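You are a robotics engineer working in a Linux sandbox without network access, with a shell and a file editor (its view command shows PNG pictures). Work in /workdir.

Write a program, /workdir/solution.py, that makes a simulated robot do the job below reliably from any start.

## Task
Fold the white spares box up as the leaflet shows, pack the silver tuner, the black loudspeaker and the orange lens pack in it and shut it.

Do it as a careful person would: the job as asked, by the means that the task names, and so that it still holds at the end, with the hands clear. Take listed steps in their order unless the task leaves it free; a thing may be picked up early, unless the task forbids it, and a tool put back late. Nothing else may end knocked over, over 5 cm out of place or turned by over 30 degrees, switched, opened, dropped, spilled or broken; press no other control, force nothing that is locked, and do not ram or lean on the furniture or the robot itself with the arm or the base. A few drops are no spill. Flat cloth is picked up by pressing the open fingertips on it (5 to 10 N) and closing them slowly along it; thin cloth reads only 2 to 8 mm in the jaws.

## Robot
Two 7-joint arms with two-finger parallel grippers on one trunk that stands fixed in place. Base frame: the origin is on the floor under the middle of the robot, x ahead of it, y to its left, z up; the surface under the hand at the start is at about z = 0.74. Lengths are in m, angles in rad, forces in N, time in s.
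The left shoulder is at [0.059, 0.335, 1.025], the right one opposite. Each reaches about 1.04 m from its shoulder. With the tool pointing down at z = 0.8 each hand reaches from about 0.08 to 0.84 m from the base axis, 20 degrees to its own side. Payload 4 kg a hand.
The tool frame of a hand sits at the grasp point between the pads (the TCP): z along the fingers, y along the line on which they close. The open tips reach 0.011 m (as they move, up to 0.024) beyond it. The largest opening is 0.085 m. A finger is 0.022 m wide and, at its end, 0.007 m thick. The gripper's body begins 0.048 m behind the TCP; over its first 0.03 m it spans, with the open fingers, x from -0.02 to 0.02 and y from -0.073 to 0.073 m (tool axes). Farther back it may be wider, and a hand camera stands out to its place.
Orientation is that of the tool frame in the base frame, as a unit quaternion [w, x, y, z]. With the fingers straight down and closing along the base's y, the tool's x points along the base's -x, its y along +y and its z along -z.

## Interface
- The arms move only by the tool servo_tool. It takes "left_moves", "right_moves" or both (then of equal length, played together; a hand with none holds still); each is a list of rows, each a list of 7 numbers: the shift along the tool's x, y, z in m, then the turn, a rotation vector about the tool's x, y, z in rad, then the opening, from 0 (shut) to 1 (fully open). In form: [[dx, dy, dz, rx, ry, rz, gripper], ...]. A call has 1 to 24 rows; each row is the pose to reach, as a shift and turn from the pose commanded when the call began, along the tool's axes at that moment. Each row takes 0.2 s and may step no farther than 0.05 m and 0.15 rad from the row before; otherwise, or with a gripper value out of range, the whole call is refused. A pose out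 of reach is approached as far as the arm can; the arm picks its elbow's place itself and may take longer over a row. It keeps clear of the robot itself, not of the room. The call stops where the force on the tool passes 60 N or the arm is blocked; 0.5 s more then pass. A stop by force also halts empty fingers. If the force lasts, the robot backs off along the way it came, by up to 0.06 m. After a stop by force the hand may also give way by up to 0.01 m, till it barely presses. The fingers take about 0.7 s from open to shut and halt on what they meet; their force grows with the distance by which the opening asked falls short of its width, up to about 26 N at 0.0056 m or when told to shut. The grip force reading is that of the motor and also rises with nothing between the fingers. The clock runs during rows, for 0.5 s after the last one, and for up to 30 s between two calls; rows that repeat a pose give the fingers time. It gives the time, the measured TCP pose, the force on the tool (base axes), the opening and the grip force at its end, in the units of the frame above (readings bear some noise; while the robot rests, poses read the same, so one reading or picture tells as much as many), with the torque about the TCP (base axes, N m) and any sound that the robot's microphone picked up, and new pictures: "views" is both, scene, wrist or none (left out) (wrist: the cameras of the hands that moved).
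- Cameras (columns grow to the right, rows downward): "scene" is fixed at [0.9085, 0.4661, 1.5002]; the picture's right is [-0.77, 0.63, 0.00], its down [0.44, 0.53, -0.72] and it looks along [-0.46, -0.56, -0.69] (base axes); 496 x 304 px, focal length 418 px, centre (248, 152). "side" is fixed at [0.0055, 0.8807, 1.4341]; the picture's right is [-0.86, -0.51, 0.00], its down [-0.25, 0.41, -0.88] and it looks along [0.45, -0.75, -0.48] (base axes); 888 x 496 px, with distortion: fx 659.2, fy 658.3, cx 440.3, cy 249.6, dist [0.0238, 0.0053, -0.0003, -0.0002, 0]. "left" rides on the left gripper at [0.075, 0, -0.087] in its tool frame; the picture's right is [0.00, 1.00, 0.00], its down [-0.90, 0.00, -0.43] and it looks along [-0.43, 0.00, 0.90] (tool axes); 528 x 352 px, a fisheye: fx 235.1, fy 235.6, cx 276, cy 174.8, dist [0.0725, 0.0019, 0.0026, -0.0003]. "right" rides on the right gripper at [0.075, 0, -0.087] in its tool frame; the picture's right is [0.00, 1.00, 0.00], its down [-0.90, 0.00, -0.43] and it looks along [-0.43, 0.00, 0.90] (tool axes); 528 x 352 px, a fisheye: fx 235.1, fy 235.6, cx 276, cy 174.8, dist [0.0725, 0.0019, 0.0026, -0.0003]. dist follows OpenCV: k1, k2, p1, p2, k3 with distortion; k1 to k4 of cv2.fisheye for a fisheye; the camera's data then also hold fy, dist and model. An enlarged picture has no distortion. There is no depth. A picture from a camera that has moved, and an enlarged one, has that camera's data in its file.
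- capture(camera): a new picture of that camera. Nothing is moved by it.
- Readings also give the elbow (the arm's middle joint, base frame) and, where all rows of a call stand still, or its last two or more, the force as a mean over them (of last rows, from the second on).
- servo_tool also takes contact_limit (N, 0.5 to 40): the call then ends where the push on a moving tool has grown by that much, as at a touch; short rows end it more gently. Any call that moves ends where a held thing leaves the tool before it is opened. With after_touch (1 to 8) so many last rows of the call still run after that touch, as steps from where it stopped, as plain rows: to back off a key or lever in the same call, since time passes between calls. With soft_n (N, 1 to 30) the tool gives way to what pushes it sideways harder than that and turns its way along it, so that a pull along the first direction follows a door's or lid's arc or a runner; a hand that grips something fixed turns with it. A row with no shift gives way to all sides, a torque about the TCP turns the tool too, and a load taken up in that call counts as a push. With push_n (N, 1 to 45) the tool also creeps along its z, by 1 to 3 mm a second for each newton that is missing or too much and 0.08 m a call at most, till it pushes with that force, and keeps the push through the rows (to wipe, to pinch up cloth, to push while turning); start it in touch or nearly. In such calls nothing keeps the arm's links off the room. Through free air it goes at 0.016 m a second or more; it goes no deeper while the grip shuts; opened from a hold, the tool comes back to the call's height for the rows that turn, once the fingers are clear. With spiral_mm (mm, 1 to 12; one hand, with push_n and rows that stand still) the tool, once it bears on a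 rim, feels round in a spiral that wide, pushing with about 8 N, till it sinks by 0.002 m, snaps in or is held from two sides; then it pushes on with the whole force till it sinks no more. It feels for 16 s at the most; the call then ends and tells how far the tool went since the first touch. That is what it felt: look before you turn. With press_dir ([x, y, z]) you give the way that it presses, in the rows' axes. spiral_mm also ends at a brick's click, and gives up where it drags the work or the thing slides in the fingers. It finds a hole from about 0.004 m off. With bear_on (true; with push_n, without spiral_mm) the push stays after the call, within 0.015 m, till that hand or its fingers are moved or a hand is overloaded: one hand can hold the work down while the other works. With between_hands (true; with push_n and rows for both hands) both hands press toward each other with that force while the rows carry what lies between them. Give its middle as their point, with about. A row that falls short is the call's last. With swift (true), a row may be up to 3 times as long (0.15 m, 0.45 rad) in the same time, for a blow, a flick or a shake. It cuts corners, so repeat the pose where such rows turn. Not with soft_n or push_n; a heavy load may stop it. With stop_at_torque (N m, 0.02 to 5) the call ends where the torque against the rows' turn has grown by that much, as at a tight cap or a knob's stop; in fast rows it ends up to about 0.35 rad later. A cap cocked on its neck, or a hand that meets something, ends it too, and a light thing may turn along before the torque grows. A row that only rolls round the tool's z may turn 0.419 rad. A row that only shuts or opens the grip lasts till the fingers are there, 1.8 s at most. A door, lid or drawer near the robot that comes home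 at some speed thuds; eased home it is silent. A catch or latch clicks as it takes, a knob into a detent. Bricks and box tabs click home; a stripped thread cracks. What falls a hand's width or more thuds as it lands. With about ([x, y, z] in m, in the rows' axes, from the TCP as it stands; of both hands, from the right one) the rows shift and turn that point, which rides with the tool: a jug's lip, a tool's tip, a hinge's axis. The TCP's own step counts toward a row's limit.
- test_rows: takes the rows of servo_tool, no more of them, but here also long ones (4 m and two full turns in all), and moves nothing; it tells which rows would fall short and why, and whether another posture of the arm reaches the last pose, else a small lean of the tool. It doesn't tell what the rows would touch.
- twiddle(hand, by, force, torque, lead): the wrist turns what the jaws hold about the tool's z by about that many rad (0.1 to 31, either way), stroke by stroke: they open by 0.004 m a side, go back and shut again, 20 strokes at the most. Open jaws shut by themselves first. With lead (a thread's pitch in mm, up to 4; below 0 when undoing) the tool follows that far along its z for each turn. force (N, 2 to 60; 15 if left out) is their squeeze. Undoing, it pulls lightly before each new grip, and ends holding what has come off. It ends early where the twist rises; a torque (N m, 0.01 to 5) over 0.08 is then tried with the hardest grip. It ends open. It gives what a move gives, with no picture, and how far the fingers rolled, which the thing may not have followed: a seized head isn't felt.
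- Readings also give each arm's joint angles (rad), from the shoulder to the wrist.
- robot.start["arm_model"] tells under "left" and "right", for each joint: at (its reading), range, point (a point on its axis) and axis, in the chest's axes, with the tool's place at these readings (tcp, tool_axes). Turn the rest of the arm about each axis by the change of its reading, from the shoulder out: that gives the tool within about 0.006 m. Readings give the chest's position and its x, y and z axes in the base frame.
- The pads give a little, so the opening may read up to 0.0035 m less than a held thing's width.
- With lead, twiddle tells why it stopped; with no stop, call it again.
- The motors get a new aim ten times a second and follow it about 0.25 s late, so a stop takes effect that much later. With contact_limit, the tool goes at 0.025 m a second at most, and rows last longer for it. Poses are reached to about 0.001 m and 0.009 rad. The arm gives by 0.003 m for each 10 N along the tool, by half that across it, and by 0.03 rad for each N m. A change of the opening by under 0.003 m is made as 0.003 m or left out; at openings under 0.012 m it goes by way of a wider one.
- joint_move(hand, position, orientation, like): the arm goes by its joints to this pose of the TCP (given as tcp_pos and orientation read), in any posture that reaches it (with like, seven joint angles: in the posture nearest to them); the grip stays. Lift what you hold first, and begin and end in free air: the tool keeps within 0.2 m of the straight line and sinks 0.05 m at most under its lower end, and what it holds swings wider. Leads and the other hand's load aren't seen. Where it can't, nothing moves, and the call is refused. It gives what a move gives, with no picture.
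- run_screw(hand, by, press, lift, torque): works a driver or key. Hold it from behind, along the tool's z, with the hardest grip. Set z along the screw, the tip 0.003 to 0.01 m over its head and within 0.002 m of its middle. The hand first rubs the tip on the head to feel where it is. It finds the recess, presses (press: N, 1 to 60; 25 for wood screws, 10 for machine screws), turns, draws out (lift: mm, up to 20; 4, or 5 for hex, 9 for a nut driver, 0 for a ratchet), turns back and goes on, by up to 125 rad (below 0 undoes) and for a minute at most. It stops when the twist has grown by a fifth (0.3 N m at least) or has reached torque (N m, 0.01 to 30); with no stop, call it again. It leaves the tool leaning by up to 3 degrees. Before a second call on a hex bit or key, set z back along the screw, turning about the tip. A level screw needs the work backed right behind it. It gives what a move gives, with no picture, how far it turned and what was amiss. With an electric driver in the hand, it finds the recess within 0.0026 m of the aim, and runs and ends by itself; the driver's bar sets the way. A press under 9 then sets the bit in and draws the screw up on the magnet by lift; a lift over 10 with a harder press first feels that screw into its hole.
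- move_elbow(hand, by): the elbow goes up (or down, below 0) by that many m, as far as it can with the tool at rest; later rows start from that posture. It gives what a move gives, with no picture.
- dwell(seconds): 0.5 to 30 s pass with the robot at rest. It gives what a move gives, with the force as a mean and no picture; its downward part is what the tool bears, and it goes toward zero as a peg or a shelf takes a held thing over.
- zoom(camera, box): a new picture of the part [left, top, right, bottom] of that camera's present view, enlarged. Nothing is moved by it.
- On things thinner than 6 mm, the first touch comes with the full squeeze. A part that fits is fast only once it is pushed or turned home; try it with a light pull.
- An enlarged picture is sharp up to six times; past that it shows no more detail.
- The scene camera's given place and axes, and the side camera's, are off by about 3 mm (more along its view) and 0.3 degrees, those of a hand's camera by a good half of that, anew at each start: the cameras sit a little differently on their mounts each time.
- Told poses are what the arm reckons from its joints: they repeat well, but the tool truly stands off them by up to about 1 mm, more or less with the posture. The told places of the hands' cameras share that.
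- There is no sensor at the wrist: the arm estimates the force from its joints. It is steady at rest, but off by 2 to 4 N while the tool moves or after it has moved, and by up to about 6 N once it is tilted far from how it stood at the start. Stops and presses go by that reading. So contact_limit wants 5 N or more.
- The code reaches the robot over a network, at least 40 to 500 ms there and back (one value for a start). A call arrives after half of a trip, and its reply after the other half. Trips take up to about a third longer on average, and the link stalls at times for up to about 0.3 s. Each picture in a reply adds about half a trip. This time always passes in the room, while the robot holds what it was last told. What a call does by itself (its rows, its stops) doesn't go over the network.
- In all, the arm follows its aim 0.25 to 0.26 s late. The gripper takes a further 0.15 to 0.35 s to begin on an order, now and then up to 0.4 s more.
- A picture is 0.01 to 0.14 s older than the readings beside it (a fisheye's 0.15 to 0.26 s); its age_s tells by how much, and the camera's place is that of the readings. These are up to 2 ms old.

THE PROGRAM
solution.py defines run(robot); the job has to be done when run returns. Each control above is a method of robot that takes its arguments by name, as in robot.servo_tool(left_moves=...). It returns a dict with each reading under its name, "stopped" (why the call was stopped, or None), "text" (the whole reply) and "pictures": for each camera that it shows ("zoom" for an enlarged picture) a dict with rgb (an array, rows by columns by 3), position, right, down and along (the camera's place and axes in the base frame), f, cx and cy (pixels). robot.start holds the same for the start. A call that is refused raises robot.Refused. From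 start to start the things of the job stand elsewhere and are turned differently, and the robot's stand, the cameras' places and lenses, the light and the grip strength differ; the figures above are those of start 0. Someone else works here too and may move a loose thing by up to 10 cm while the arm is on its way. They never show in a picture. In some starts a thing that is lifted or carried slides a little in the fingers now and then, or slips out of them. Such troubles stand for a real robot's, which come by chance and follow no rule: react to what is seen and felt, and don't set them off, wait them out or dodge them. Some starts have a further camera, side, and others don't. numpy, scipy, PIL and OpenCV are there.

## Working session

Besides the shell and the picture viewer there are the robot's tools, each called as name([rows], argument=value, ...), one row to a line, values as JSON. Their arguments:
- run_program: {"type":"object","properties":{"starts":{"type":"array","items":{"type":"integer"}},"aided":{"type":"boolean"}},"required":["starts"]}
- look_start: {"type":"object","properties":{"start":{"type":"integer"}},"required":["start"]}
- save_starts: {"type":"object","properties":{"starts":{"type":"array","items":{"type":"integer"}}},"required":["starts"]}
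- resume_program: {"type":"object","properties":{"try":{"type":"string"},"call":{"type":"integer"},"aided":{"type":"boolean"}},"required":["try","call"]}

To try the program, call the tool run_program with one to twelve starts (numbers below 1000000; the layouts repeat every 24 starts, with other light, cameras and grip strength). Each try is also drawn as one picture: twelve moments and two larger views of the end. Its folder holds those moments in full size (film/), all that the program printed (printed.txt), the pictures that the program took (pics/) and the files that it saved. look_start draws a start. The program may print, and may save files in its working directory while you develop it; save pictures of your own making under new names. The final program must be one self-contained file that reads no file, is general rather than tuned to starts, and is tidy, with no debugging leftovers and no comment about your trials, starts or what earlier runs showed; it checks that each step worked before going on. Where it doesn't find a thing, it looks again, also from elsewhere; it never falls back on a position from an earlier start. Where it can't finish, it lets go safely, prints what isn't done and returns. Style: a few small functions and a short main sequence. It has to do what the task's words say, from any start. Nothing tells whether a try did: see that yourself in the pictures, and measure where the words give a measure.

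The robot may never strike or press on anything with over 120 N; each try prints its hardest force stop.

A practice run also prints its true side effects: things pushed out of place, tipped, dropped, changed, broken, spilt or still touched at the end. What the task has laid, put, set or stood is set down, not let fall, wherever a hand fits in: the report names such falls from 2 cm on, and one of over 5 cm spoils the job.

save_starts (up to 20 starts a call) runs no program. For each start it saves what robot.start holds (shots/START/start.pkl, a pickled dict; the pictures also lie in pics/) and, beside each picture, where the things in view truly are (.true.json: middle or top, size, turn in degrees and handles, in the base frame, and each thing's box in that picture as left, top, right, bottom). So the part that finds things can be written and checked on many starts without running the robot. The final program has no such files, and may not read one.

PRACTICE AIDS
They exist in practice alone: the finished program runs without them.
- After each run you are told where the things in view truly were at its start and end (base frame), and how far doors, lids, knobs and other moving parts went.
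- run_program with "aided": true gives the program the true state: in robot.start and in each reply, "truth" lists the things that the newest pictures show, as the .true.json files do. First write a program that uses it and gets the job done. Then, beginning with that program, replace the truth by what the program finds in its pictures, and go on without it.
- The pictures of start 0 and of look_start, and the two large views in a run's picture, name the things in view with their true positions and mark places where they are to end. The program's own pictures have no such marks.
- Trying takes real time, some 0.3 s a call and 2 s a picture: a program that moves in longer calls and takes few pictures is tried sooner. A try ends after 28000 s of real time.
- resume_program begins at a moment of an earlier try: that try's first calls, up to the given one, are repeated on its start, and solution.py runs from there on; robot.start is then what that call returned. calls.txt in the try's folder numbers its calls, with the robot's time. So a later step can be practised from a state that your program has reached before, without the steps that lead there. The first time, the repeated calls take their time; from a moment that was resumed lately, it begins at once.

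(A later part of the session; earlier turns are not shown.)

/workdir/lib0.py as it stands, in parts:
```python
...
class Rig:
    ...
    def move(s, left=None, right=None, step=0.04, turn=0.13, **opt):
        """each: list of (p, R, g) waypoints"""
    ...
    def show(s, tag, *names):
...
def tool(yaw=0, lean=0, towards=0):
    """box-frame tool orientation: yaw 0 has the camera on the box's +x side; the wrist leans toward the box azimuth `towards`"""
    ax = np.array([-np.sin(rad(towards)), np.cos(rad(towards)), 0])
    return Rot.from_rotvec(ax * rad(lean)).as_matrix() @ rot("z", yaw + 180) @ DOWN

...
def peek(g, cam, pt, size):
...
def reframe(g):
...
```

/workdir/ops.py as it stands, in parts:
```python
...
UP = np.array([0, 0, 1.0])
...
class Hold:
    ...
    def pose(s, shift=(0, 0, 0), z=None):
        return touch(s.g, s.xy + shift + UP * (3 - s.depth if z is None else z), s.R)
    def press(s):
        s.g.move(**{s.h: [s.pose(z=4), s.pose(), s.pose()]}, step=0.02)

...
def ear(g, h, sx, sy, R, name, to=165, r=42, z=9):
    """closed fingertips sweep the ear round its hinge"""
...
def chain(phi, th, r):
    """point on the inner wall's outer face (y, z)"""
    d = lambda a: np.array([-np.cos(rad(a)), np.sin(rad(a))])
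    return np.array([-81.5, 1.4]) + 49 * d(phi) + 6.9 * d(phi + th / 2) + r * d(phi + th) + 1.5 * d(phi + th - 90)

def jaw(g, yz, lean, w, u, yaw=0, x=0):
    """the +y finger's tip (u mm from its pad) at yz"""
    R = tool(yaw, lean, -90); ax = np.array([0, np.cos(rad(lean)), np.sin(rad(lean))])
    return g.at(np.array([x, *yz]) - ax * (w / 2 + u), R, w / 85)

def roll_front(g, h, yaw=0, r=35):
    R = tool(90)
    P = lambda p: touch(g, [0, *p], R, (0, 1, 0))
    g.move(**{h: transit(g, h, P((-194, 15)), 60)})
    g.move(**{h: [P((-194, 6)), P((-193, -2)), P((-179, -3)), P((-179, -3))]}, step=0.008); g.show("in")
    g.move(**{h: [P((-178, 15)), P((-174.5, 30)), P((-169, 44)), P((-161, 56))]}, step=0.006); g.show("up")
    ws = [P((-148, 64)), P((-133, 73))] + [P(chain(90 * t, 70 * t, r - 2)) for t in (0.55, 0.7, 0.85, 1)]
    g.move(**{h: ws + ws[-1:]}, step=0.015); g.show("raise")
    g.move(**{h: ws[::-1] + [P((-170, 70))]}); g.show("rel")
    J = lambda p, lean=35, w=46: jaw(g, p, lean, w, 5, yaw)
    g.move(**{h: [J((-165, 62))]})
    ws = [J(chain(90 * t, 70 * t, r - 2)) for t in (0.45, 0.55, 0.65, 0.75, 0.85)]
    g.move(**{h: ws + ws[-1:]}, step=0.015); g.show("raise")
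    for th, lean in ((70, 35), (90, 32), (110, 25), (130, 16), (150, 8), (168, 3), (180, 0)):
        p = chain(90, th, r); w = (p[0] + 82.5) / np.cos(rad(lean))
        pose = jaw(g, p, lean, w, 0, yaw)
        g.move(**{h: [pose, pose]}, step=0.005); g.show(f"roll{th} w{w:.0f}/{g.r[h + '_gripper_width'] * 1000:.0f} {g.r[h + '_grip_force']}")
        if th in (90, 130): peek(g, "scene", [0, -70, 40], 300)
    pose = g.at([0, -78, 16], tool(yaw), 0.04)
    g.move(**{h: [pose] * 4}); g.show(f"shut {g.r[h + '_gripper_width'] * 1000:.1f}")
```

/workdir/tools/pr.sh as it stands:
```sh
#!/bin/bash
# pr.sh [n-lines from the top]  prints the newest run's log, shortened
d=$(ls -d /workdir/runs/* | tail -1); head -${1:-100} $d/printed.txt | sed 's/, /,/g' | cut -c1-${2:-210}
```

run_program(starts=[0], aided=true)

```text
start 0: the program crashed; ended at 101 s after 47 calls; force stops 0; side effects: sb box is still touched; picture: runs/025_start0/film.png
truly, at the start (base frame, m): white spares box middle [0.559, -0.215, 0.741], turned -179.0 degrees; silver tuner middle [0.513, 0.183, 0.748], turned 106.0 degrees; white spares box inside top [0.559, -0.217, 0.743], turned -179.0 degrees; black loudspeaker middle [0.691, 0.078, 0.749], turned -34.0 degrees; orange lens pack middle [0.531, 0.071, 0.75], turned 28.0 degrees; white spares box right back ear middle [0.45, -0.323, 0.741], turned to 0.0 degrees (shut 90.0, open 0.0); white spares box right side middle [0.448, -0.217, 0.741], turned to 0.0 degrees (shut 90.0, open 0.0); white spares box back wall middle [0.561, -0.321, 0.741], turned to -0.0 degrees (shut 90.0, open 0.0); white spares box right lid wing middle [0.462, -0.428, 0.741], turned to 0.0 degrees (shut 90.0, open 0.0); black panel frame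 middle [0.516, 0.365, 0.744], turned -90.0 degrees; white spares box lid middle [0.563, -0.422, 0.741], turned to 0.0 degrees (shut 90.0, open 0.0); white spares box right front ear middle [0.446, -0.11, 0.741], turned to -0.0 degrees (shut 90.0, open 0.0); white spares box front wall middle [0.557, -0.109, 0.741], turned to -0.0 degrees (shut 90.0, open 0.0); white spares box left back ear middle [0.672, -0.319, 0.741], turned to 0.0 degrees (shut 90.0, open 0.0); white spares box left side middle [0.67, -0.213, 0.741], turned to 0.0 degrees (shut 90.0, open 0.0); small diffuser middle [0.696, 0.355, 0.761], turned -90.0 degrees
truly, at the end (base frame, m): white spares box middle [0.567, -0.22, 0.741], turned -179.0 degrees; silver tuner middle [0.513, 0.183, 0.748], turned 106.0 degrees; white spares box inside top [0.567, -0.221, 0.743], turned -179.0 degrees; black loudspeaker middle [0.691, 0.078, 0.749], turned -34.0 degrees; orange lens pack middle [0.531, 0.071, 0.75], turned 28.0 degrees; white spares box back wall middle [0.569, -0.326, 0.741], turned to 0.2 degrees (shut 90.0, open 0.0); white spares box right back ear middle [0.505, -0.3, 0.77], turned to 87.2 degrees (shut 90.0, open 0.0); white spares box left back ear middle [0.634, -0.298, 0.772], turned to 86.6 degrees (shut 90.0, open 0.0); white spares box left front ear middle [0.666, -0.111, 0.763], turned to -16.8 degrees (shut 90.0, open 0.0); white spares box right side middle [0.477, -0.221, 0.766], turned to 79.9 degrees (shut 90.0, open 0.0); white spares box left side middle [0.66, -0.218, 0.765], turned to 76.4 degrees (shut 90.0, open 0.0); white spares box right front ear middle [0.504, -0.143, 0.771], turned to 90.0 degrees (shut 90.0, open 0.0); white spares box front wall middle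 [0.565, -0.113, 0.742], turned to 0.0 degrees (shut 90.0, open 0.0); white spares box wall top middle [0.565, -0.085, 0.742], turned to -0.0 degrees (shut 90.0, open 0.0); white spares box inner wall middle [0.564, -0.058, 0.742], turned to -0.0 degrees (shut 90.0, open 0.0); white spares box lid middle [0.572, -0.427, 0.742], turned to -0.2 degrees (shut 90.0, open 0.0)
truly, parts that move: white spares box right back ear turns from 90 (shut) to 0 (open) degrees: 0 at the start, -31.1 to 168.2 on the way, 87.2 at the end; white spares box right side turns from 90 (shut) to 0 (open) degrees: 0 at the start, 0 to 147.6 on the way, 79.9 at the end; white spares box back wall turns from 90 (shut) to 0 (open) degrees: -0 at the start, -0 to 0.2 on the way, 0.2 at the end; white spares box right lid wing turns from 90 (shut) to 0 (open) degrees: 0 at the start, 0 to 0 on the way, 0 at the end; white spares box lid turns from 90 (shut) to 0 (open) degrees: 0 at the start, -0.2 to 0 on the way, -0.2 at the end; white spares box right front ear turns from 90 (shut) to 0 (open) degrees: -0 at the start, -31.2 to 166.9 on the way, 90 at the end; white spares box front wall turns from 90 (shut) to 0 (open) degrees: -0 at the start, -0 to -0 on the way, 0 at the end; white spares box left back ear turns from 90 (shut) to 0 (open) degrees: 0 at the start, -38.2 to 167.6 on the way, 86.6 at the end
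.2, 9.4] F[3, -2, 21] R[-64.7, -5.2, 23.1] F[-6, 0, 14] box[0, 0, 1] y-179 t0 LBE=-28 LS=147 LFE=-28 
[26] 47s seek: L[12.4, -16.2, 9.4] F[3, -2, 21] R[-63.5, -5.1, 21.8] F[-5, 0, 13] box[0, 0, 1] y-179 t0 LBE=-38 LS=150 LFE=-38 
[27] 49s rel: L[12.4, -16.2, 9.4] F[3, -2, 21] R[-136.8, -5.8, 60.6] F[-2, 1, 0] box[0, 0, 1] y-179 t0 LBE=-17 LS=82 LFE=-17 
[29] 53s ear: L[12.3, -16.3, 9.4] F[3, -3, 21] R[-56.5, 104.2, 10.4] F[-1, 0, -2] box[0, 0, 1] y-179 t0 LBE=71 LS=86 
[30] 55s ear: L[12.3, -16.3, 9.4] F[3, -2, 21] R[-67.9, 44.2, 10.5] F[0, 0, 0] box[0, 0, 1] y-179 t0 LBE=168 LS=76 
[31] 57s rel: L[12.1, -16.0, 9.5] F[2, -2, 20] R[-47.7, 91.0, 80.4] F[-3, 0, 0] box[0, 0, 1] y-179 t0 LBE=87 
[34] 66s ear: L[11.9, -16.3, 9.5] F[2, -2, 21] R[55.3, 103.9, 10.8] F[-1, 2, -1] box[0, 0, 1] y-179 t0 RBE=71 RS=88 
[35] 68s ear: L[11.9, -16.3, 9.5] F[2, -2, 21] R[67.1, 44.0, 9.8] F[-3, 0, 1] box[0, 0, 1] y-179 t0 RBE=168 RS=80 
[36] 70s rel: L[11.9, -16.3, 9.5] F[2, -2, 21] R[46.4, 90.8, 81.1] F[-1, 1, -1] box[0, 0, 1] y-179 t0 RBE=87 
[42] 89s hold: L[0.2, -169.8, 101.1] F[0, 0, -1] R[-1.2, 23.1, 4.6] F[6, 0, 34] box[0, 0, 1] y-179 t0 
[44] 93s ear: L[56.3, -104.1, 11.4] F[0, 0, -1] R[-1.0, 23.1, 4.6] F[6, 0, 34] box[-1, 0, 1] y-179 t0 RS=88 RFE=69 
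[45] 96s ear: L[67.1, -44.5, 10.6] F[-1, 1, -1] R[-1.0, 23.3, 4.6] F[5, 0, 34] box[-1, 0, 1] y-179 t0 RS=80 RFE=167 
[46] 98s rel: L[47.3, -91.4, 80.8] F[0, 1, 0] R[-1.1, 23.3, 4.6] F[5, 0, 34] box[-1, 0, 1] y-179 t0 RFE=90 
Traceback (most recent call last):
  File "solution.py", line 303, in run
    ear(g, "left", -1, -1, tool(0, 15, -90), "left front ear"); reframe(g)
    ~~~^^^^^^^^^^^^^^^^^^^^^^^^^^^^^^^^^^^^^^^^^^^^^^^^^^^^^^^
  File "solution.py", line 247, in ear
    g.move(**{h: transit(g, h, ws[0], 85)})
    ~~~~~~^^^^^^^^^^^^^^^^^^^^^^^^^^^^^^^^^
  File "solution.py", line 66, in move
    if "out of reach" in r["text"] and s.strict: raise RuntimeError([l for l in r["text"].split("\n") if "out of reach" in l])
                                                 ^^^^^^^^^^^^^^^^^^^^^^^^^^^^^^^^^^^^^^^^^^^^^^^^^^^^^^^^^^^^^^^^^^^^^^^^^^^^^
RuntimeError: ['left hand out of reach, approached as far as the arm can: row 9 (row 9: joint 4 at its end (1 is at the shoulder); short by 0.019 m and 0.017 rad)']
```

```bash
cd /workdir; tools/pr.sh 30
```

```text
[3] 7s low: L[153.7,5.4,-0.0] F[1,1,1] R[-21.9,6.7,9.0] F[7,3,33] box[0,0,1] y-179 t0 RS=0 
[4] 9s in: L[147.2,5.6,-0.2] F[14,-4,8] R[-21.9,6.7,9.1] F[-6,0,30] box[0,0,1] y-179 t0 RS=-0 
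[5] 11s up: L[142.0,5.5,22.1] F[15,-1,1] R[-22.1,6.7,9.1] F[-6,0,30] box[0,0,1] y-179 t0 RS=27 
[6] 12s rel: L[154.4,5.0,20.7] F[0,1,-1] R[-22.2,6.7,9.0] F[6,2,33] box[0,0,1] y-179 t0 RS=8 
[7] 14s p2: L[138.6,5.1,17.3] F[10,-1,-1] R[-25.8,6.4,9.1] F[0,2,31] box[-4,0,1] y-178 t0 RS=27 
[8] 17s over: L[65.4,5.9,27.4] F[5,-2,8] R[-26.0,6.4,9.1] F[0,2,31] box[-4,0,1] y-178 t0 RBE=-7 RS=139 RFE=-8 
[9] 18s seek: L[63.7,5.8,25.4] F[5,-3,11] R[-26.1,6.4,9.1] F[0,2,30] box[-4,0,1] y-178 t0 RBE=-18 RS=143 RFE=-18 
[10] 19s seek: L[62.3,5.8,23.4] F[4,-2,13] R[-26.1,6.4,9.1] F[0,2,30] box[-4,0,1] y-178 t0 RBE=-26 RS=146 RFE=-26 
[11] 20s seek: L[61.6,6.0,22.9] F[3,-1,14] R[-26.1,6.4,9.1] F[0,2,30] box[-4,0,1] y-178 t0 RBE=-29 RS=147 RFE=-29 
[12] 21s seek: L[61.9,5.9,22.5] F[1,1,14] R[-26.1,6.4,9.1] F[0,2,30] box[-4,0,1] y-178 t0 RS=148 
[13] 22s seek: L[64.1,5.8,21.2] F[1,1,15] R[-26.1,6.4,9.1] F[0,2,30] box[-4,0,1] y-178 t0 RBE=-31 RS=148 RFE=-31 
[14] 24s rel: L[136.8,4.6,61.2] F[1,0,-1] R[-26.0,6.4,9.1] F[0,2,31] box[-4,0,1] y-178 t0 RBE=-13 RS=84 RFE=-13 
[17] 32s hold: L[11.9,-14.5,9.1] F[5,-6,22] R[-157.0,-5.6,21.5] F[-1,0,0] box[-1,2,1] y-178 t0 
[18] 34s low: L[12.6,-16.4,9.1] F[5,-5,22] R[-153.9,-5.6,-0.2] F[-3,1,1] box[0,0,1] y-178 t0 LS=0 
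[19] 35s in: L[11.0,-13.7,9.3] F[11,-7,25] R[-147.5,-3.9,2.0] F[-17,0,0] box[-2,2,1] y-179 t0 LS=2 
[20] 37s up: L[11.1,-13.5,9.3] F[11,-7,24] R[-137.9,-3.7,29.5] F[-14,1,1] box[-2,3,1] y-179 t0 LS=37 
[21] 39s rel: L[10.9,-13.5,9.4] F[3,-3,21] R[-155.1,-5.2,20.2] F[1,0,2] box[-2,3,1] y-179 t0 LS=14 
[22] 42s p2: L[12.4,-16.3,9.4] F[3,-3,21] R[-134.5,-5.3,23.0] F[-10,-1,1] box[0,0,1] y-179 t0 LS=42 
[23] 44s over: L[12.4,-16.3,9.4] F[3,-3,21] R[-69.0,-5.3,28.4] F[-7,0,5] box[0,0,1] y-179 t0 LBE=-6 LS=138 LFE=-6 
[24] 45s seek: L[12.4,-16.2,9.4] F[3,-2,21] R[-66.4,-5.2,25.6] F[-8,0,10] box[0,0,1] y-179 t0 LBE=-17 LS=143 LFE=-18 
[25] 46s seek: L[12.4,-16.2,9.4] F[3,-2,21] R[-64.7,-5.2,23.1] F[-6,0,14] box[0,0,1] y-179 t0 LBE=-28 LS=147 LFE=-28 
[26] 47s seek: L[12.4,-16.2,9.4] F[3,-2,21] R[-63.5,-5.1,21.8] F[-5,0,13] box[0,0,1] y-179 t0 LBE=-38 LS=150 LFE=-38 
[27] 49s rel: L[12.4,-16.2,9.4] F[3,-2,21] R[-136.8,-5.8,60.6] F[-2,1,0] box[0,0,1] y-179 t0 LBE=-17 LS=82 LFE=-17 
[29] 53s ear: L[12.3,-16.3,9.4] F[3,-3,21] R[-56.5,104.2,10.4] F[-1,0,-2] box[0,0,1] y-179 t0 LBE=71 LS=86 
[30] 55s ear: L[12.3,-16.3,9.4] F[3,-2,21] R[-67.9,44.2,10.5] F[0,0,0] box[0,0,1] y-179 t0 LBE=168 LS=76 
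[31] 57s rel: L[12.1,-16.0,9.5] F[2,-2,20] R[-47.7,91.0,80.4] F[-3,0,0] box[0,0,1] y-179 t0 LBE=87 
[34] 66s ear: L[11.9,-16.3,9.5] F[2,-2,21] R[55.3,103.9,10.8] F[-1,2,-1] box[0,0,1] y-179 t0 RBE=71 RS=88 
[35] 68s ear: L[11.9,-16.3,9.5] F[2,-2,21] R[67.1,44.0,9.8] F[-3,0,1] box[0,0,1] y-179 t0 RBE=168 RS=80 
[36] 70s rel: L[11.9,-16.3,9.5] F[2,-2,21] R[46.4,90.8,81.1] F[-1,1,-1] box[0,0,1] y-179 t0 RBE=87 
[42] 89s hold: L[0.2,-169.8,101.1] F[0,0,-1] R[-1.2,23.1,4.6] F[6,0,34] box[0,0,1] y-179 t0 
```

```bash
cd /workdir; cat >> ops.py <<'E'

def free(g, *hs):
    for h in hs:
        p, R = g.cmd[h]
        g.move(**{h: [(p + UP * 0.035, R, g.grip[h])] * 2}); g.cmd[h] = g.pose(h)
E
cat > e.py <<'E'
def run(robot):
    g = Rig(robot); reframe(g); free(g, "right"); reframe(g)
    H = Hold(g, "right", (0, 40), 90, -270, lean=15)
    g.move(right=[H.pose(z=20)]); H.press(); reframe(g)
    ear(g, "left", -1, -1, tool(0, 30, -90), "left front ear", to=155); reframe(g)
    roll_front(g, "left")
    peek(g, "scene", [0, -70, 20], 300)
    p, R, _ = g.cmd["left"] + (0,)
    g.move(left=[(p, R, 0.4)] * 3 + [(p + UP * 0.08, R, 0.4)]); g.show("open")
    g.move(right=[H.pose(z=10), H.pose(z=20)]); g.show("end")
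    peek(g, "scene", [0, -70, 20], 300)
E
cat lib0.py ops.py e.py > solution.py
```

```text
(no output)
```

resume_program(try="025_start0", call=46, aided=true)

```text
start 0: the program ran to its end; ended at 147 s after 29 calls; force stops 0; side effects: none; picture: runs/026_start0/film.png
truly, at the start (base frame, m): white spares box middle [0.559, -0.215, 0.741], turned -179.0 degrees; silver tuner middle [0.513, 0.183, 0.748], turned 106.0 degrees; white spares box inside top [0.559, -0.217, 0.743], turned -179.0 degrees; black loudspeaker middle [0.691, 0.078, 0.749], turned -34.0 degrees; orange lens pack middle [0.531, 0.071, 0.75], turned 28.0 degrees; white spares box right back ear middle [0.45, -0.323, 0.741], turned to 0.0 degrees (shut 90.0, open 0.0); white spares box right side middle [0.448, -0.217, 0.741], turned to 0.0 degrees (shut 90.0, open 0.0); white spares box back wall middle [0.561, -0.321, 0.741], turned to -0.0 degrees (shut 90.0, open 0.0); white spares box right lid wing middle [0.462, -0.428, 0.741], turned to 0.0 degrees (shut 90.0, open 0.0); black panel frame middle [0.516, 0.365, 0.744], turned -90.0 degrees; white spares box lid middle [0.563, -0.422, 0.741], turned to 0.0 degrees (shut 90.0, open 0.0); white spares box right front ear middle [0.446, -0.11, 0.741], turned to -0.0 degrees (shut 90.0, open 0.0); white spares box front wall middle [0.557, -0.109, 0.741], turned to -0.0 degrees (shut 90.0, open 0.0); white spares box left back ear middle [0.672, -0.319, 0.741], turned to 0.0 degrees (shut 90.0, open 0.0); white spares box left side middle [0.67, -0.213, 0.741], turned to 0.0 degrees (shut 90.0, open 0.0); small diffuser middle [0.696, 0.355, 0.761], turned -90.0 degrees
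truly, at the end (base frame, m): white spares box middle [0.569, -0.22, 0.741], turned -178.0 degrees; silver tuner middle [0.513, 0.183, 0.748], turned 106.0 degrees; white spares box inside top [0.569, -0.221, 0.743], turned -178.0 degrees; black loudspeaker middle [0.691, 0.078, 0.749], turned -34.0 degrees; orange lens pack middle [0.531, 0.071, 0.75], turned 28.0 degrees; white spares box right back ear middle [0.508, -0.301, 0.77], turned to 87.1 degrees (shut 90.0, open 0.0); white spares box left back ear middle [0.638, -0.298, 0.773], turned to 86.5 degrees (shut 90.0, open 0.0); white spares box back wall middle [0.572, -0.326, 0.742], turned to 0.2 degrees (shut 90.0, open 0.0); white spares box right side middle [0.478, -0.222, 0.766], turned to 79.9 degrees (shut 90.0, open 0.0); white spares box left side middle [0.662, -0.217, 0.765], turned to 73.9 degrees (shut 90.0, open 0.0); white spares box left front ear middle [0.632, -0.136, 0.773], turned to 82.3 degrees (shut 90.0, open 0.0); white spares box right front ear middle [0.505, -0.143, 0.771], turned to 89.9 degrees (shut 90.0, open 0.0); white spares box front wall middle [0.566, -0.113, 0.743], turned to 2.4 degrees (shut 90.0, open 0.0); white spares box wall top middle [0.566, -0.086, 0.744], turned to -1.5 degrees (shut 90.0, open 0.0); white spares box inner wall middle [0.565, -0.058, 0.744], turned to -1.1 degrees (shut 90.0, open 0.0); white spares box lid middle [0.575, -0.427, 0.742], turned to -0.3 degrees (shut 90.0, open 0.0)
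truly, parts that move: white spares box right back ear turns from 90 (shut) to 0 (open) degrees: 0 at the start, -31.1 to 168.2 on the way, 87.1 at the end; white spares box right side turns from 90 (shut) to 0 (open) degrees: 0 at the start, 0 to 147.6 on the way, 79.9 at the end; white spares box back wall turns from 90 (shut) to 0 (open) degrees: -0 at the start, -0 to 0.3 on the way, 0.2 at the end; white spares box right lid wing turns from 90 (shut) to 0 (open) degrees: 0 at the start, 0 to 0 on the way, 0 at the end; white spares box lid turns from 90 (shut) to 0 (open) degrees: 0 at the start, -0.3 to 0 on the way, -0.3 at the end; white spares box right front ear turns from 90 (shut) to 0 (open) degrees: -0 at the start, -31.2 to 166.9 on the way, 89.9 at the end; white spares box front wall turns from 90 (shut) to 0 (open) degrees: -0 at the start, -0 to 2.4 on the way, 2.4 at the end; white spares box left back ear turns from 90 (shut) to 0 (open) degrees: 0 at the start, -38.2 to 167.6 on the way, 86.5 at the end
[5] 106s ear: L[-60.7, -101.0, 12.8] F[-1, 0, -1] R[-0.2, 29.4, 4.5] F[8, 2, 37] box[0, 0, 1] y-179 t0 RFE=90 RBE=87 LBE=87 RS=80 LS=79 LFE=66 
[6] 109s ear: L[-60.5, -46.8, 12.6] F[0, 1, -1] R[-0.4, 29.4, 4.5] F[8, 2, 36] box[0, 0, 1] y-179 t0 LS=74 LFE=154 
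[7] 111s rel: L[-51.2, -88.5, 82.5] F[-1, 1, -3] R[-0.6, 29.3, 4.5] F[8, 2, 36] box[0, 0, 1] y-179 t0 LFE=82 
[9] 117s in: L[-1.5, -194.2, -0.5] F[3, -6, 6] R[-0.2, 29.2, 4.7] F[7, 2, 35] box[-1, 0, 1] y-179 t0 
[10] 120s up: L[0.6, -171.2, 54.9] F[1, 1, -1] R[-0.4, 29.3, 4.7] F[7, 2, 36] box[-1, 0, 1] y-179 t0 FW=2 
[11] 124s raise: L[-0.9, -57.9, 68.2] F[1, 0, 0] R[-0.5, 29.3, 4.7] F[7, 2, 36] box[-1, 0, 1] y-179 t0 
[12] 125s rel: L[-0.6, -181.4, 70.1] F[0, 1, -1] R[-0.6, 29.3, 4.7] F[7, 2, 36] box[-1, 0, 1] y-179 t0 
[14] 132s raise: L[-0.3, -90.7, 63.2] F[-1, 0, -2] R[-0.8, 29.5, 4.4] F[6, 2, 35] box[-1, 0, 1] y-179 t0 
[15] 134s roll70 w46/46 0.1: L[-0.3, -63.3, 56.1] F[-1, 0, -2] R[-0.9, 29.5, 4.4] F[6, 2, 35] box[-1, 0, 1] y-179 t0 
[16] 136s roll90 w48/49 0.0: L[-0.2, -61.2, 44.2] F[-1, 0, -1] R[-0.9, 29.5, 4.4] F[6, 2, 36] box[-1, 0, 1] y-179 t0 
[18] 137s roll110 w44/45 0.1: L[-0.3, -62.1, 34.0] F[-1, 0, -2] R[-1.0, 29.5, 4.4] F[6, 2, 35] box[-1, 0, 1] y-179 t0 
[19] 138s roll130 w36/37 0.1: L[0.1, -64.4, 26.6] F[-1, 0, 0] R[-1.0, 29.4, 4.4] F[6, 2, 35] box[-2, 0, 1] y-179 t0 
[21] 140s roll150 w27/27 0.1: L[-0.7, -68.9, 20.5] F[0, -1, -1] R[-1.1, 29.4, 4.4] F[6, 2, 35] box[-2, 0, 1] y-179 t0 
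[22] 141s roll168 w17/17 0.1: L[-0.4, -73.5, 16.7] F[1, 0, -1] R[-1.1, 29.4, 4.4] F[6, 2, 35] box[-2, 0, 1] y-179 t0 
[23] 142s roll180 w9/10 0.1: L[-0.3, -77.3, 15.2] F[1, 0, -1] R[-1.1, 29.4, 4.4] F[6, 2, 35] box[-2, 0, 1] y-179 t0 
[24] 144s shut 3.1: L[-0.3, -77.7, 15.7] F[1, 0, -1] R[-1.2, 29.4, 4.4] F[6, 2, 35] box[-2, 0, 1] y-179 t0 
[26] 146s open: L[0.2, -76.7, 96.7] F[1, 1, -1] R[-1.2, 29.4, 4.4] F[6, 2, 35] box[-2, 0, 1] y-179 t0 
[27] 147s end: L[-0.4, -76.8, 96.2] F[1, 1, -1] R[0.7, 29.1, 22.6] F[1, 0, -1] box[-1, 0, 1] y-178 t0
```

```bash
cd /workdir; tools/pr.sh 8
```

```text
[5] 106s ear: L[-60.7,-101.0,12.8] F[-1,0,-1] R[-0.2,29.4,4.5] F[8,2,37] box[0,0,1] y-179 t0 RFE=90 RBE=87 LBE=87 RS=80 LS=79 LFE=66 
[6] 109s ear: L[-60.5,-46.8,12.6] F[0,1,-1] R[-0.4,29.4,4.5] F[8,2,36] box[0,0,1] y-179 t0 LS=74 LFE=154 
[7] 111s rel: L[-51.2,-88.5,82.5] F[-1,1,-3] R[-0.6,29.3,4.5] F[8,2,36] box[0,0,1] y-179 t0 LFE=82 
[9] 117s in: L[-1.5,-194.2,-0.5] F[3,-6,6] R[-0.2,29.2,4.7] F[7,2,35] box[-1,0,1] y-179 t0 
[10] 120s up: L[0.6,-171.2,54.9] F[1,1,-1] R[-0.4,29.3,4.7] F[7,2,36] box[-1,0,1] y-179 t0 FW=2 
[11] 124s raise: L[-0.9,-57.9,68.2] F[1,0,0] R[-0.5,29.3,4.7] F[7,2,36] box[-1,0,1] y-179 t0 
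[12] 125s rel: L[-0.6,-181.4,70.1] F[0,1,-1] R[-0.6,29.3,4.7] F[7,2,36] box[-1,0,1] y-179 t0 
[14] 132s raise: L[-0.3,-90.7,63.2] F[-1,0,-2] R[-0.8,29.5,4.4] F[6,2,35] box[-1,0,1] y-179 t0 
```

```bash
cd /workdir
python3 - <<'E'
s=open('ops.py').read()
s=s.replace("[P((-194, 6)), P((-193, -2)), P((-179, -3)), P((-179, -3))]","[P((-192, 6)), P((-190, -1.5)), P((-173.5, -2)), P((-173.5, -2))]")
s=s.replace("[P((-178, 15)), P((-174.5, 30)), P((-169, 44)), P((-161, 56))]","[P((-172.5, 14)), P((-169.5, 28)), P((-165, 41)), P((-158, 53))]")
open('ops.py','w').write(s)
s=open('e.py').read()
s=s.replace('''    ear(g, "left", -1, -1, tool(0, 30, -90), "left front ear", to=155); reframe(g)\n''','')
open('e.py','w').write(s)
E
cat lib0.py ops.py e.py > solution.py; sed -n 52,55p runs/026_start0/calls.txt
```

```text
52 108.7 s servo_tool
53 110.7 s servo_tool
54 115.2 s servo_tool
55 117.1 s servo_tool
```

resume_program(try="026_start0", call=53, aided=true)

```text
start 0: the program ran to its end; ended at 150 s after 25 calls; force stops 0; side effects: none; picture: runs/027_start0/film.png
truly, at the start (base frame, m): white spares box middle [0.559, -0.215, 0.741], turned -179.0 degrees; silver tuner middle [0.513, 0.183, 0.748], turned 106.0 degrees; white spares box inside top [0.559, -0.217, 0.743], turned -179.0 degrees; black loudspeaker middle [0.691, 0.078, 0.749], turned -34.0 degrees; orange lens pack middle [0.531, 0.071, 0.75], turned 28.0 degrees; white spares box right back ear middle [0.45, -0.323, 0.741], turned to 0.0 degrees (shut 90.0, open 0.0); white spares box right side middle [0.448, -0.217, 0.741], turned to 0.0 degrees (shut 90.0, open 0.0); white spares box back wall middle [0.561, -0.321, 0.741], turned to -0.0 degrees (shut 90.0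, open 0.0); white spares box right lid wing middle [0.462, -0.428, 0.741], turned to 0.0 degrees (shut 90.0, open 0.0); black panel frame middle [0.516, 0.365, 0.744], turned -90.0 degrees; white spares box lid middle [0.563, -0.422, 0.741], turned to 0.0 degrees (shut 90.0, open 0.0); white spares box right front ear middle [0.446, -0.11, 0.741], turned to -0.0 degrees (shut 90.0, open 0.0); white spares box front wall middle [0.557, -0.109, 0.741], turned to -0.0 degrees (shut 90.0, open 0.0); white spares box left back ear middle [0.672, -0.319, 0.741], turned to 0.0 degrees (shut 90.0, open 0.0); white spares box left side middle [0.67, -0.213, 0.741], turned to 0.0 degrees (shut 90.0, open 0.0); small diffuser middle [0.696, 0.355, 0.761], turned -90.0 degrees
truly, at the end (base frame, m): white spares box middle [0.571, -0.22, 0.741], turned -178.0 degrees; silver tuner middle [0.513, 0.183, 0.748], turned 106.0 degrees; white spares box inside top [0.571, -0.222, 0.743], turned -178.0 degrees; black loudspeaker middle [0.691, 0.078, 0.749], turned -34.0 degrees; orange lens pack middle [0.531, 0.071, 0.75], turned 28.0 degrees; white spares box right back ear middle [0.509, -0.301, 0.77], turned to 87.1 degrees (shut 90.0, open 0.0); white spares box left back ear middle [0.64, -0.298, 0.773], turned to 86.5 degrees (shut 90.0, open 0.0); white spares box back wall middle [0.574, -0.326, 0.742], turned to 0.1 degrees (shut 90.0, open 0.0); white spares box right side middle [0.48, -0.222, 0.766], turned to 79.9 degrees (shut 90.0, open 0.0); white spares box left side middle [0.664, -0.217, 0.765], turned to 73.9 degrees (shut 90.0, open 0.0); white spares box right front ear middle [0.507, -0.143, 0.771], turned to 89.9 degrees (shut 90.0, open 0.0); white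 spares box left front ear middle [0.634, -0.136, 0.773], turned to 82.3 degrees (shut 90.0, open 0.0); white spares box front wall middle [0.568, -0.114, 0.742], turned to 0.2 degrees (shut 90.0, open 0.0); white spares box wall top middle [0.567, -0.086, 0.742], turned to 5.9 degrees (shut 90.0, open 0.0); white spares box inner wall middle [0.566, -0.058, 0.744], turned to -1.5 degrees (shut 90.0, open 0.0); white spares box lid middle [0.576, -0.427, 0.742], turned to -0.1 degrees (shut 90.0, open 0.0)
truly, parts that move: white spares box right back ear turns from 90 (shut) to 0 (open) degrees: 0 at the start, 0 to 87.2 on the way, 87.1 at the end; white spares box right side turns from 90 (shut) to 0 (open) degrees: 0 at the start, 0 to 79.9 on the way, 79.9 at the end; white spares box back wall turns from 90 (shut) to 0 (open) degrees: -0 at the start, -0 to 0.3 on the way, 0.1 at the end; white spares box right lid wing turns from 90 (shut) to 0 (open) degrees: 0 at the start, 0 to 0 on the way, 0 at the end; white spares box lid turns from 90 (shut) to 0 (open) degrees: 0 at the start, -0.3 to 0 on the way, -0.1 at the end; white spares box right front ear turns from 90 (shut) to 0 (open) degrees: -0 at the start, -0 to 90 on the way, 89.9 at the end; white spares box front wall turns from 90 (shut) to 0 (open) degrees: -0 at the start, -0 to 12.9 on the way, 0.2 at the end; white spares box left back ear turns from 90 (shut) to 0 (open) degrees: 0 at the start, 0 to 86.6 on the way, 86.5 at the end
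[5] 120s in: L[-1.2, -194.4, -0.4] F[4, -12, 7] R[-0.8, 29.4, 4.5] F[9, 2, 34] box[-1, 0, 1] y-179 t0 LFE=82 RBE=87 LBE=87 RS=80 LS=74 RFE=90 
[6] 123s up: L[-1.7, -173.1, 53.0] F[1, -5, 1] R[-1.3, 30.3, 4.4] F[8, 3, 34] box[-2, 0, 1] y-179 t0 FW=13 WT=26 IW=14 
[7] 127s raise: L[-0.3, -58.6, 68.4] F[0, 0, -2] R[-1.7, 30.2, 4.4] F[8, 3, 34] box[-2, 0, 1] y-179 t0 FW=0 WT=6 IW=-2 
[8] 129s rel: L[1.2, -180.9, 69.7] F[0, 1, -1] R[-1.8, 30.2, 4.4] F[8, 3, 34] box[-2, 0, 1] y-179 t0 
[10] 135s raise: L[0.3, -91.6, 63.0] F[-1, -1, -1] R[-1.9, 30.3, 4.4] F[7, 2, 34] box[-2, 0, 1] y-179 t0 
[11] 137s roll70 w46/46 0.0: L[0.2, -63.7, 55.8] F[-2, -1, -2] R[-2.0, 30.3, 4.4] F[7, 2, 34] box[-2, 0, 1] y-179 t0 
[12] 138s roll90 w48/49 0.1: L[0.2, -61.9, 43.7] F[-2, 0, -1] R[-2.0, 30.3, 4.4] F[7, 2, 33] box[-2, 0, 1] y-179 t0 
[14] 140s roll110 w44/45 0.1: L[-0.5, -62.3, 34.4] F[-1, -1, -1] R[-2.1, 30.3, 4.5] F[7, 2, 33] box[-2, 0, 1] y-179 t0 
[15] 141s roll130 w36/37 0.0: L[-0.3, -65.1, 26.8] F[0, 1, -1] R[-2.1, 30.3, 4.4] F[7, 2, 33] box[-2, 0, 1] y-179 t0 
[17] 142s roll150 w27/27 0.1: L[-0.4, -69.6, 20.1] F[0, 0, -1] R[-2.3, 30.2, 4.5] F[7, 2, 33] box[-2, 0, 1] y-179 t0 
[18] 144s roll168 w17/17 0.0: L[0.0, -74.3, 16.7] F[1, 1, 0] R[-2.2, 30.2, 4.5] F[7, 2, 33] box[-2, 0, 1] y-179 t0 
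[19] 145s roll180 w9/10 0.0: L[0.5, -78.1, 15.6] F[0, 1, 0] R[-2.3, 30.2, 4.5] F[7, 2, 33] box[-2, 0, 1] y-179 t0 
[20] 146s shut 3.1: L[0.3, -77.6, 16.0] F[0, 1, -1] R[-2.3, 30.2, 4.5] F[7, 2, 34] box[-2, 0, 1] y-179 t0 
[22] 148s open: L[0.3, -77.9, 96.9] F[1, 1, -1] R[-2.3, 30.2, 4.4] F[7, 2, 34] box[-2, 0, 1] y-179 t0 
[23] 150s end: L[-0.3, -77.6, 96.2] F[1, 1, 0] R[-0.2, 29.1, 22.9] F[-1, -1, 0] box[-2, 0, 1] y-178 t0
```

```bash
cd /workdir; python3 - <<'E'
s=open('ops.py').read()
s=s.replace("[P((-172.5, 14)), P((-169.5, 28)), P((-165, 41)), P((-158, 53))]","[P((-172.5, 14)), P((-169, 28)), P((-162, 40)), P((-152, 48))]")
s=s.replace("ws = [P((-148, 64)), P((-133, 73))] + [P(chain(90 * t, 70 * t, r - 2)) for t in (0.55, 0.7, 0.85, 1)]","ws = [P(p) for p in ((-135, 48), (-115, 40), (-95, 36), (-83, 36))]")
s=s.replace("ws[::-1] + [P((-170, 70))]","[P((-130, 30)), P((-175, 45))]").replace("[J((-165, 62))]","[J((-175, 50))]")
open('ops.py','w').write(s)
E
cat lib0.py ops.py e.py > solution.py
```

```text
(no output)
```

resume_program(try="026_start0", call=53, aided=true)

```text
start 0: the program ran to its end; ended at 149 s after 25 calls; force stops 0; side effects: none; picture: runs/028_start0/film.png
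truly, at the start (base frame, m): white spares box middle [0.559, -0.215, 0.741], turned -179.0 degrees; silver tuner middle [0.513, 0.183, 0.748], turned 106.0 degrees; white spares box inside top [0.559, -0.217, 0.743], turned -179.0 degrees; black loudspeaker middle [0.691, 0.078, 0.749], turned -34.0 degrees; orange lens pack middle [0.531, 0.071, 0.75], turned 28.0 degrees; white spares box right back ear middle [0.45, -0.323, 0.741], turned to 0.0 degrees (shut 90.0, open 0.0); white spares box right side middle [0.448, -0.217, 0.741], turned to 0.0 degrees (shut 90.0, open 0.0); white spares box back wall middle [0.561, -0.321, 0.741], turned to -0.0 degrees (shut 90.0, open 0.0); white spares box right lid wing middle [0.462, -0.428, 0.741], turned to 0.0 degrees (shut 90.0, open 0.0); black panel frame middle [0.516, 0.365, 0.744], turned -90.0 degrees; white spares box lid middle [0.563, -0.422, 0.741], turned to 0.0 degrees (shut 90.0, open 0.0); white spares box right front ear middle [0.446, -0.11, 0.741], turned to -0.0 degrees (shut 90.0, open 0.0); white spares box front wall middle [0.557, -0.109, 0.741], turned to -0.0 degrees (shut 90.0, open 0.0); white spares box left back ear middle [0.672, -0.319, 0.741], turned to 0.0 degrees (shut 90.0, open 0.0); white spares box left side middle [0.67, -0.213, 0.741], turned to 0.0 degrees (shut 90.0, open 0.0); small diffuser middle [0.696, 0.355, 0.761], turned -90.0 degrees
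truly, at the end (base frame, m): white spares box middle [0.571, -0.22, 0.741], turned -178.0 degrees; silver tuner middle [0.513, 0.183, 0.748], turned 106.0 degrees; white spares box inside top [0.571, -0.221, 0.743], turned -178.0 degrees; black loudspeaker middle [0.691, 0.078, 0.749], turned -34.0 degrees; orange lens pack middle [0.531, 0.071, 0.75], turned 28.0 degrees; white spares box right back ear middle [0.51, -0.301, 0.77], turned to 87.1 degrees (shut 90.0, open 0.0); white spares box left back ear middle [0.64, -0.298, 0.773], turned to 86.5 degrees (shut 90.0, open 0.0); white spares box back wall middle [0.574, -0.326, 0.742], turned to 0.2 degrees (shut 90.0, open 0.0); white spares box right side middle [0.48, -0.222, 0.766], turned to 79.9 degrees (shut 90.0, open 0.0); white spares box inner wall middle [0.568, -0.092, 0.773], turned to 1.4 degrees (shut 90.0, open 0.0); white spares box left side middle [0.665, -0.217, 0.765], turned to 73.9 degrees (shut 90.0, open 0.0); white spares box right front ear middle [0.507, -0.143, 0.771], turned to 90.0 degrees (shut 90.0, open 0.0); white spares box left front ear middle [0.634, -0.136, 0.773], turned to 82.3 degrees (shut 90.0, open 0.0); white spares box front wall middle [0.568, -0.113, 0.742], turned to 1.0 degrees (shut 90.0, open 0.0); white spares box wall top middle [0.568, -0.089, 0.746], turned to 93.0 degrees (shut 90.0, open 0.0); white spares box lid middle [0.577, -0.427, 0.742], turned to -0.2 degrees (shut 90.0, open 0.0)
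truly, parts that move: white spares box right back ear turns from 90 (shut) to 0 (open) degrees: 0 at the start, 0 to 87.2 on the way, 87.1 at the end; white spares box right side turns from 90 (shut) to 0 (open) degrees: 0 at the start, 0 to 79.9 on the way, 79.9 at the end; white spares box back wall turns from 90 (shut) to 0 (open) degrees: -0 at the start, -0 to 0.3 on the way, 0.2 at the end; white spares box right lid wing turns from 90 (shut) to 0 (open) degrees: 0 at the start, 0 to 0 on the way, 0 at the end; white spares box lid turns from 90 (shut) to 0 (open) degrees: 0 at the start, -0.3 to 0 on the way, -0.2 at the end; white spares box right front ear turns from 90 (shut) to 0 (open) degrees: -0 at the start, -0 to 98.8 on the way, 90 at the end; white spares box front wall turns from 90 (shut) to 0 (open) degrees: -0 at the start, -0 to 6.2 on the way, 1 at the end; white spares box left back ear turns from 90 (shut) to 0 (open) degrees: 0 at the start, 0 to 86.6 on the way, 86.5 at the end
[5] 121s in: L[-0.8, -194.0, -0.5] F[4, -13, 7] R[-0.4, 29.2, 4.6] F[10, 3, 36] box[-2, 0, 1] y-179 t0 LFE=82 RBE=87 LBE=87 RS=80 LS=74 RFE=90 
[6] 124s up: L[-1.4, -166.5, 49.0] F[0, -4, 2] R[-1.1, 29.8, 4.3] F[9, 3, 36] box[-2, 1, 1] y-179 t0 FW=2 WT=46 IW=15 
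[7] 126s raise: L[0.4, -93.7, 36.0] F[1, 1, 1] R[-1.2, 29.8, 4.3] F[9, 3, 35] box[-2, 1, 1] y-179 t0 LFE=84 FW=-0 WT=132 IW=10 
[8] 128s rel: L[1.0, -186.1, 45.3] F[1, 1, -1] R[-1.3, 29.8, 4.3] F[9, 3, 36] box[-2, 1, 1] y-179 t0 LFE=82 WT=67 IW=1 
[10] 134s raise: L[0.0, -91.6, 63.6] F[-2, -1, 0] R[-1.6, 29.6, 4.4] F[8, 3, 35] box[-3, 1, 1] y-179 t0 FW=2 WT=106 IW=4 
[11] 136s roll70 w46/46 0.6: L[0.2, -64.0, 56.7] F[-1, -3, 0] R[-1.6, 29.6, 4.4] F[8, 3, 35] box[-3, 1, 1] y-178 t0 LFE=85 FW=6 WT=130 IW=7 
[12] 137s roll90 w48/49 0.0: L[-0.3, -62.0, 45.0] F[-1, 0, 1] R[-1.7, 29.5, 4.4] F[8, 3, 35] box[-3, 1, 1] y-178 t0 LFE=88 FW=-0 WT=142 
[14] 139s roll110 w44/44 0.1: L[-0.1, -62.7, 35.4] F[-1, 0, 2] R[-1.7, 29.6, 4.4] F[8, 2, 36] box[-3, 1, 1] y-178 t0 LFE=91 WT=147 
[15] 140s roll130 w36/37 0.1: L[-0.2, -64.9, 27.9] F[0, 0, 1] R[-1.8, 29.6, 4.4] F[8, 2, 36] box[-3, 1, 1] y-178 t0 LFE=93 WT=150 RFE=93 
[17] 141s roll150 w27/27 0.0: L[-0.1, -69.9, 21.1] F[0, 0, 2] R[-1.8, 29.6, 4.4] F[8, 2, 36] box[-3, 1, 1] y-178 t0 LFE=96 WT=154 RFE=96 
[18] 143s roll168 w17/17 0.8: L[0.3, -74.7, 17.4] F[0, -2, 2] R[-1.8, 29.6, 4.4] F[7, 2, 36] box[-3, 1, 1] y-178 t0 LFE=98 WT=157 RFE=98 
[19] 144s roll180 w9/9 0.0: L[0.4, -77.5, 16.3] F[1, 0, 2] R[-1.9, 29.6, 4.4] F[8, 2, 36] box[-3, 1, 1] y-178 t0 
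[20] 146s shut 3.6: L[0.2, -78.4, 16.4] F[1, -1, 2] R[-1.9, 29.6, 4.4] F[7, 2, 36] box[-3, 1, 1] y-178 t0 
[22] 148s open: L[0.3, -78.1, 96.4] F[0, 0, -1] R[-2.0, 29.6, 4.4] F[8, 2, 36] box[-3, 1, 1] y-178 t0 LFE=82 WT=93 IW=1 RFE=90 
[23] 149s end: L[-0.1, -77.7, 96.3] F[0, 0, -1] R[0.0, 29.0, 22.4] F[-1, -2, 0] box[-2, 1, 1] y-178 t0
```

```bash
cd /workdir
python3 - <<'E'
s=open('ops.py').read()
a=s.index("    g.move(**{h: [P((-172.5, 14))"); b=s.index("    for th, lean in ((70")
s=s[:a]+'''    g.move(**{h: [P((-172.5, 14)), P((-168, 26)), P((-160, 36)), P((-150, 40)), P((-143, 40))]}, step=0.006); g.show("up")
    g.move(**{h: [P((-170, 25)), P((-195, 25))]}); g.show("rel")
    J = lambda p, w=46: jaw(g, p, 35, w, 5, yaw)
    g.move(**{h: [J((-192, 12), 0)]})
    g.move(**{h: [J((-172, 12), 0), J((-162, 36), 0), J((-150, 55), 20), J((-130, 68))]}, step=0.01); g.show("lift")
    ws = [J(chain(90 * t, 70 * t, r - 2)) for t in (0.55, 0.65, 0.75, 0.85)]
    g.move(**{h: ws + ws[-1:]}, step=0.015); g.show("raise")
'''+s[b:]
open('ops.py','w').write(s)
E
cat lib0.py ops.py e.py > solution.py
```

```text
(no output)
```

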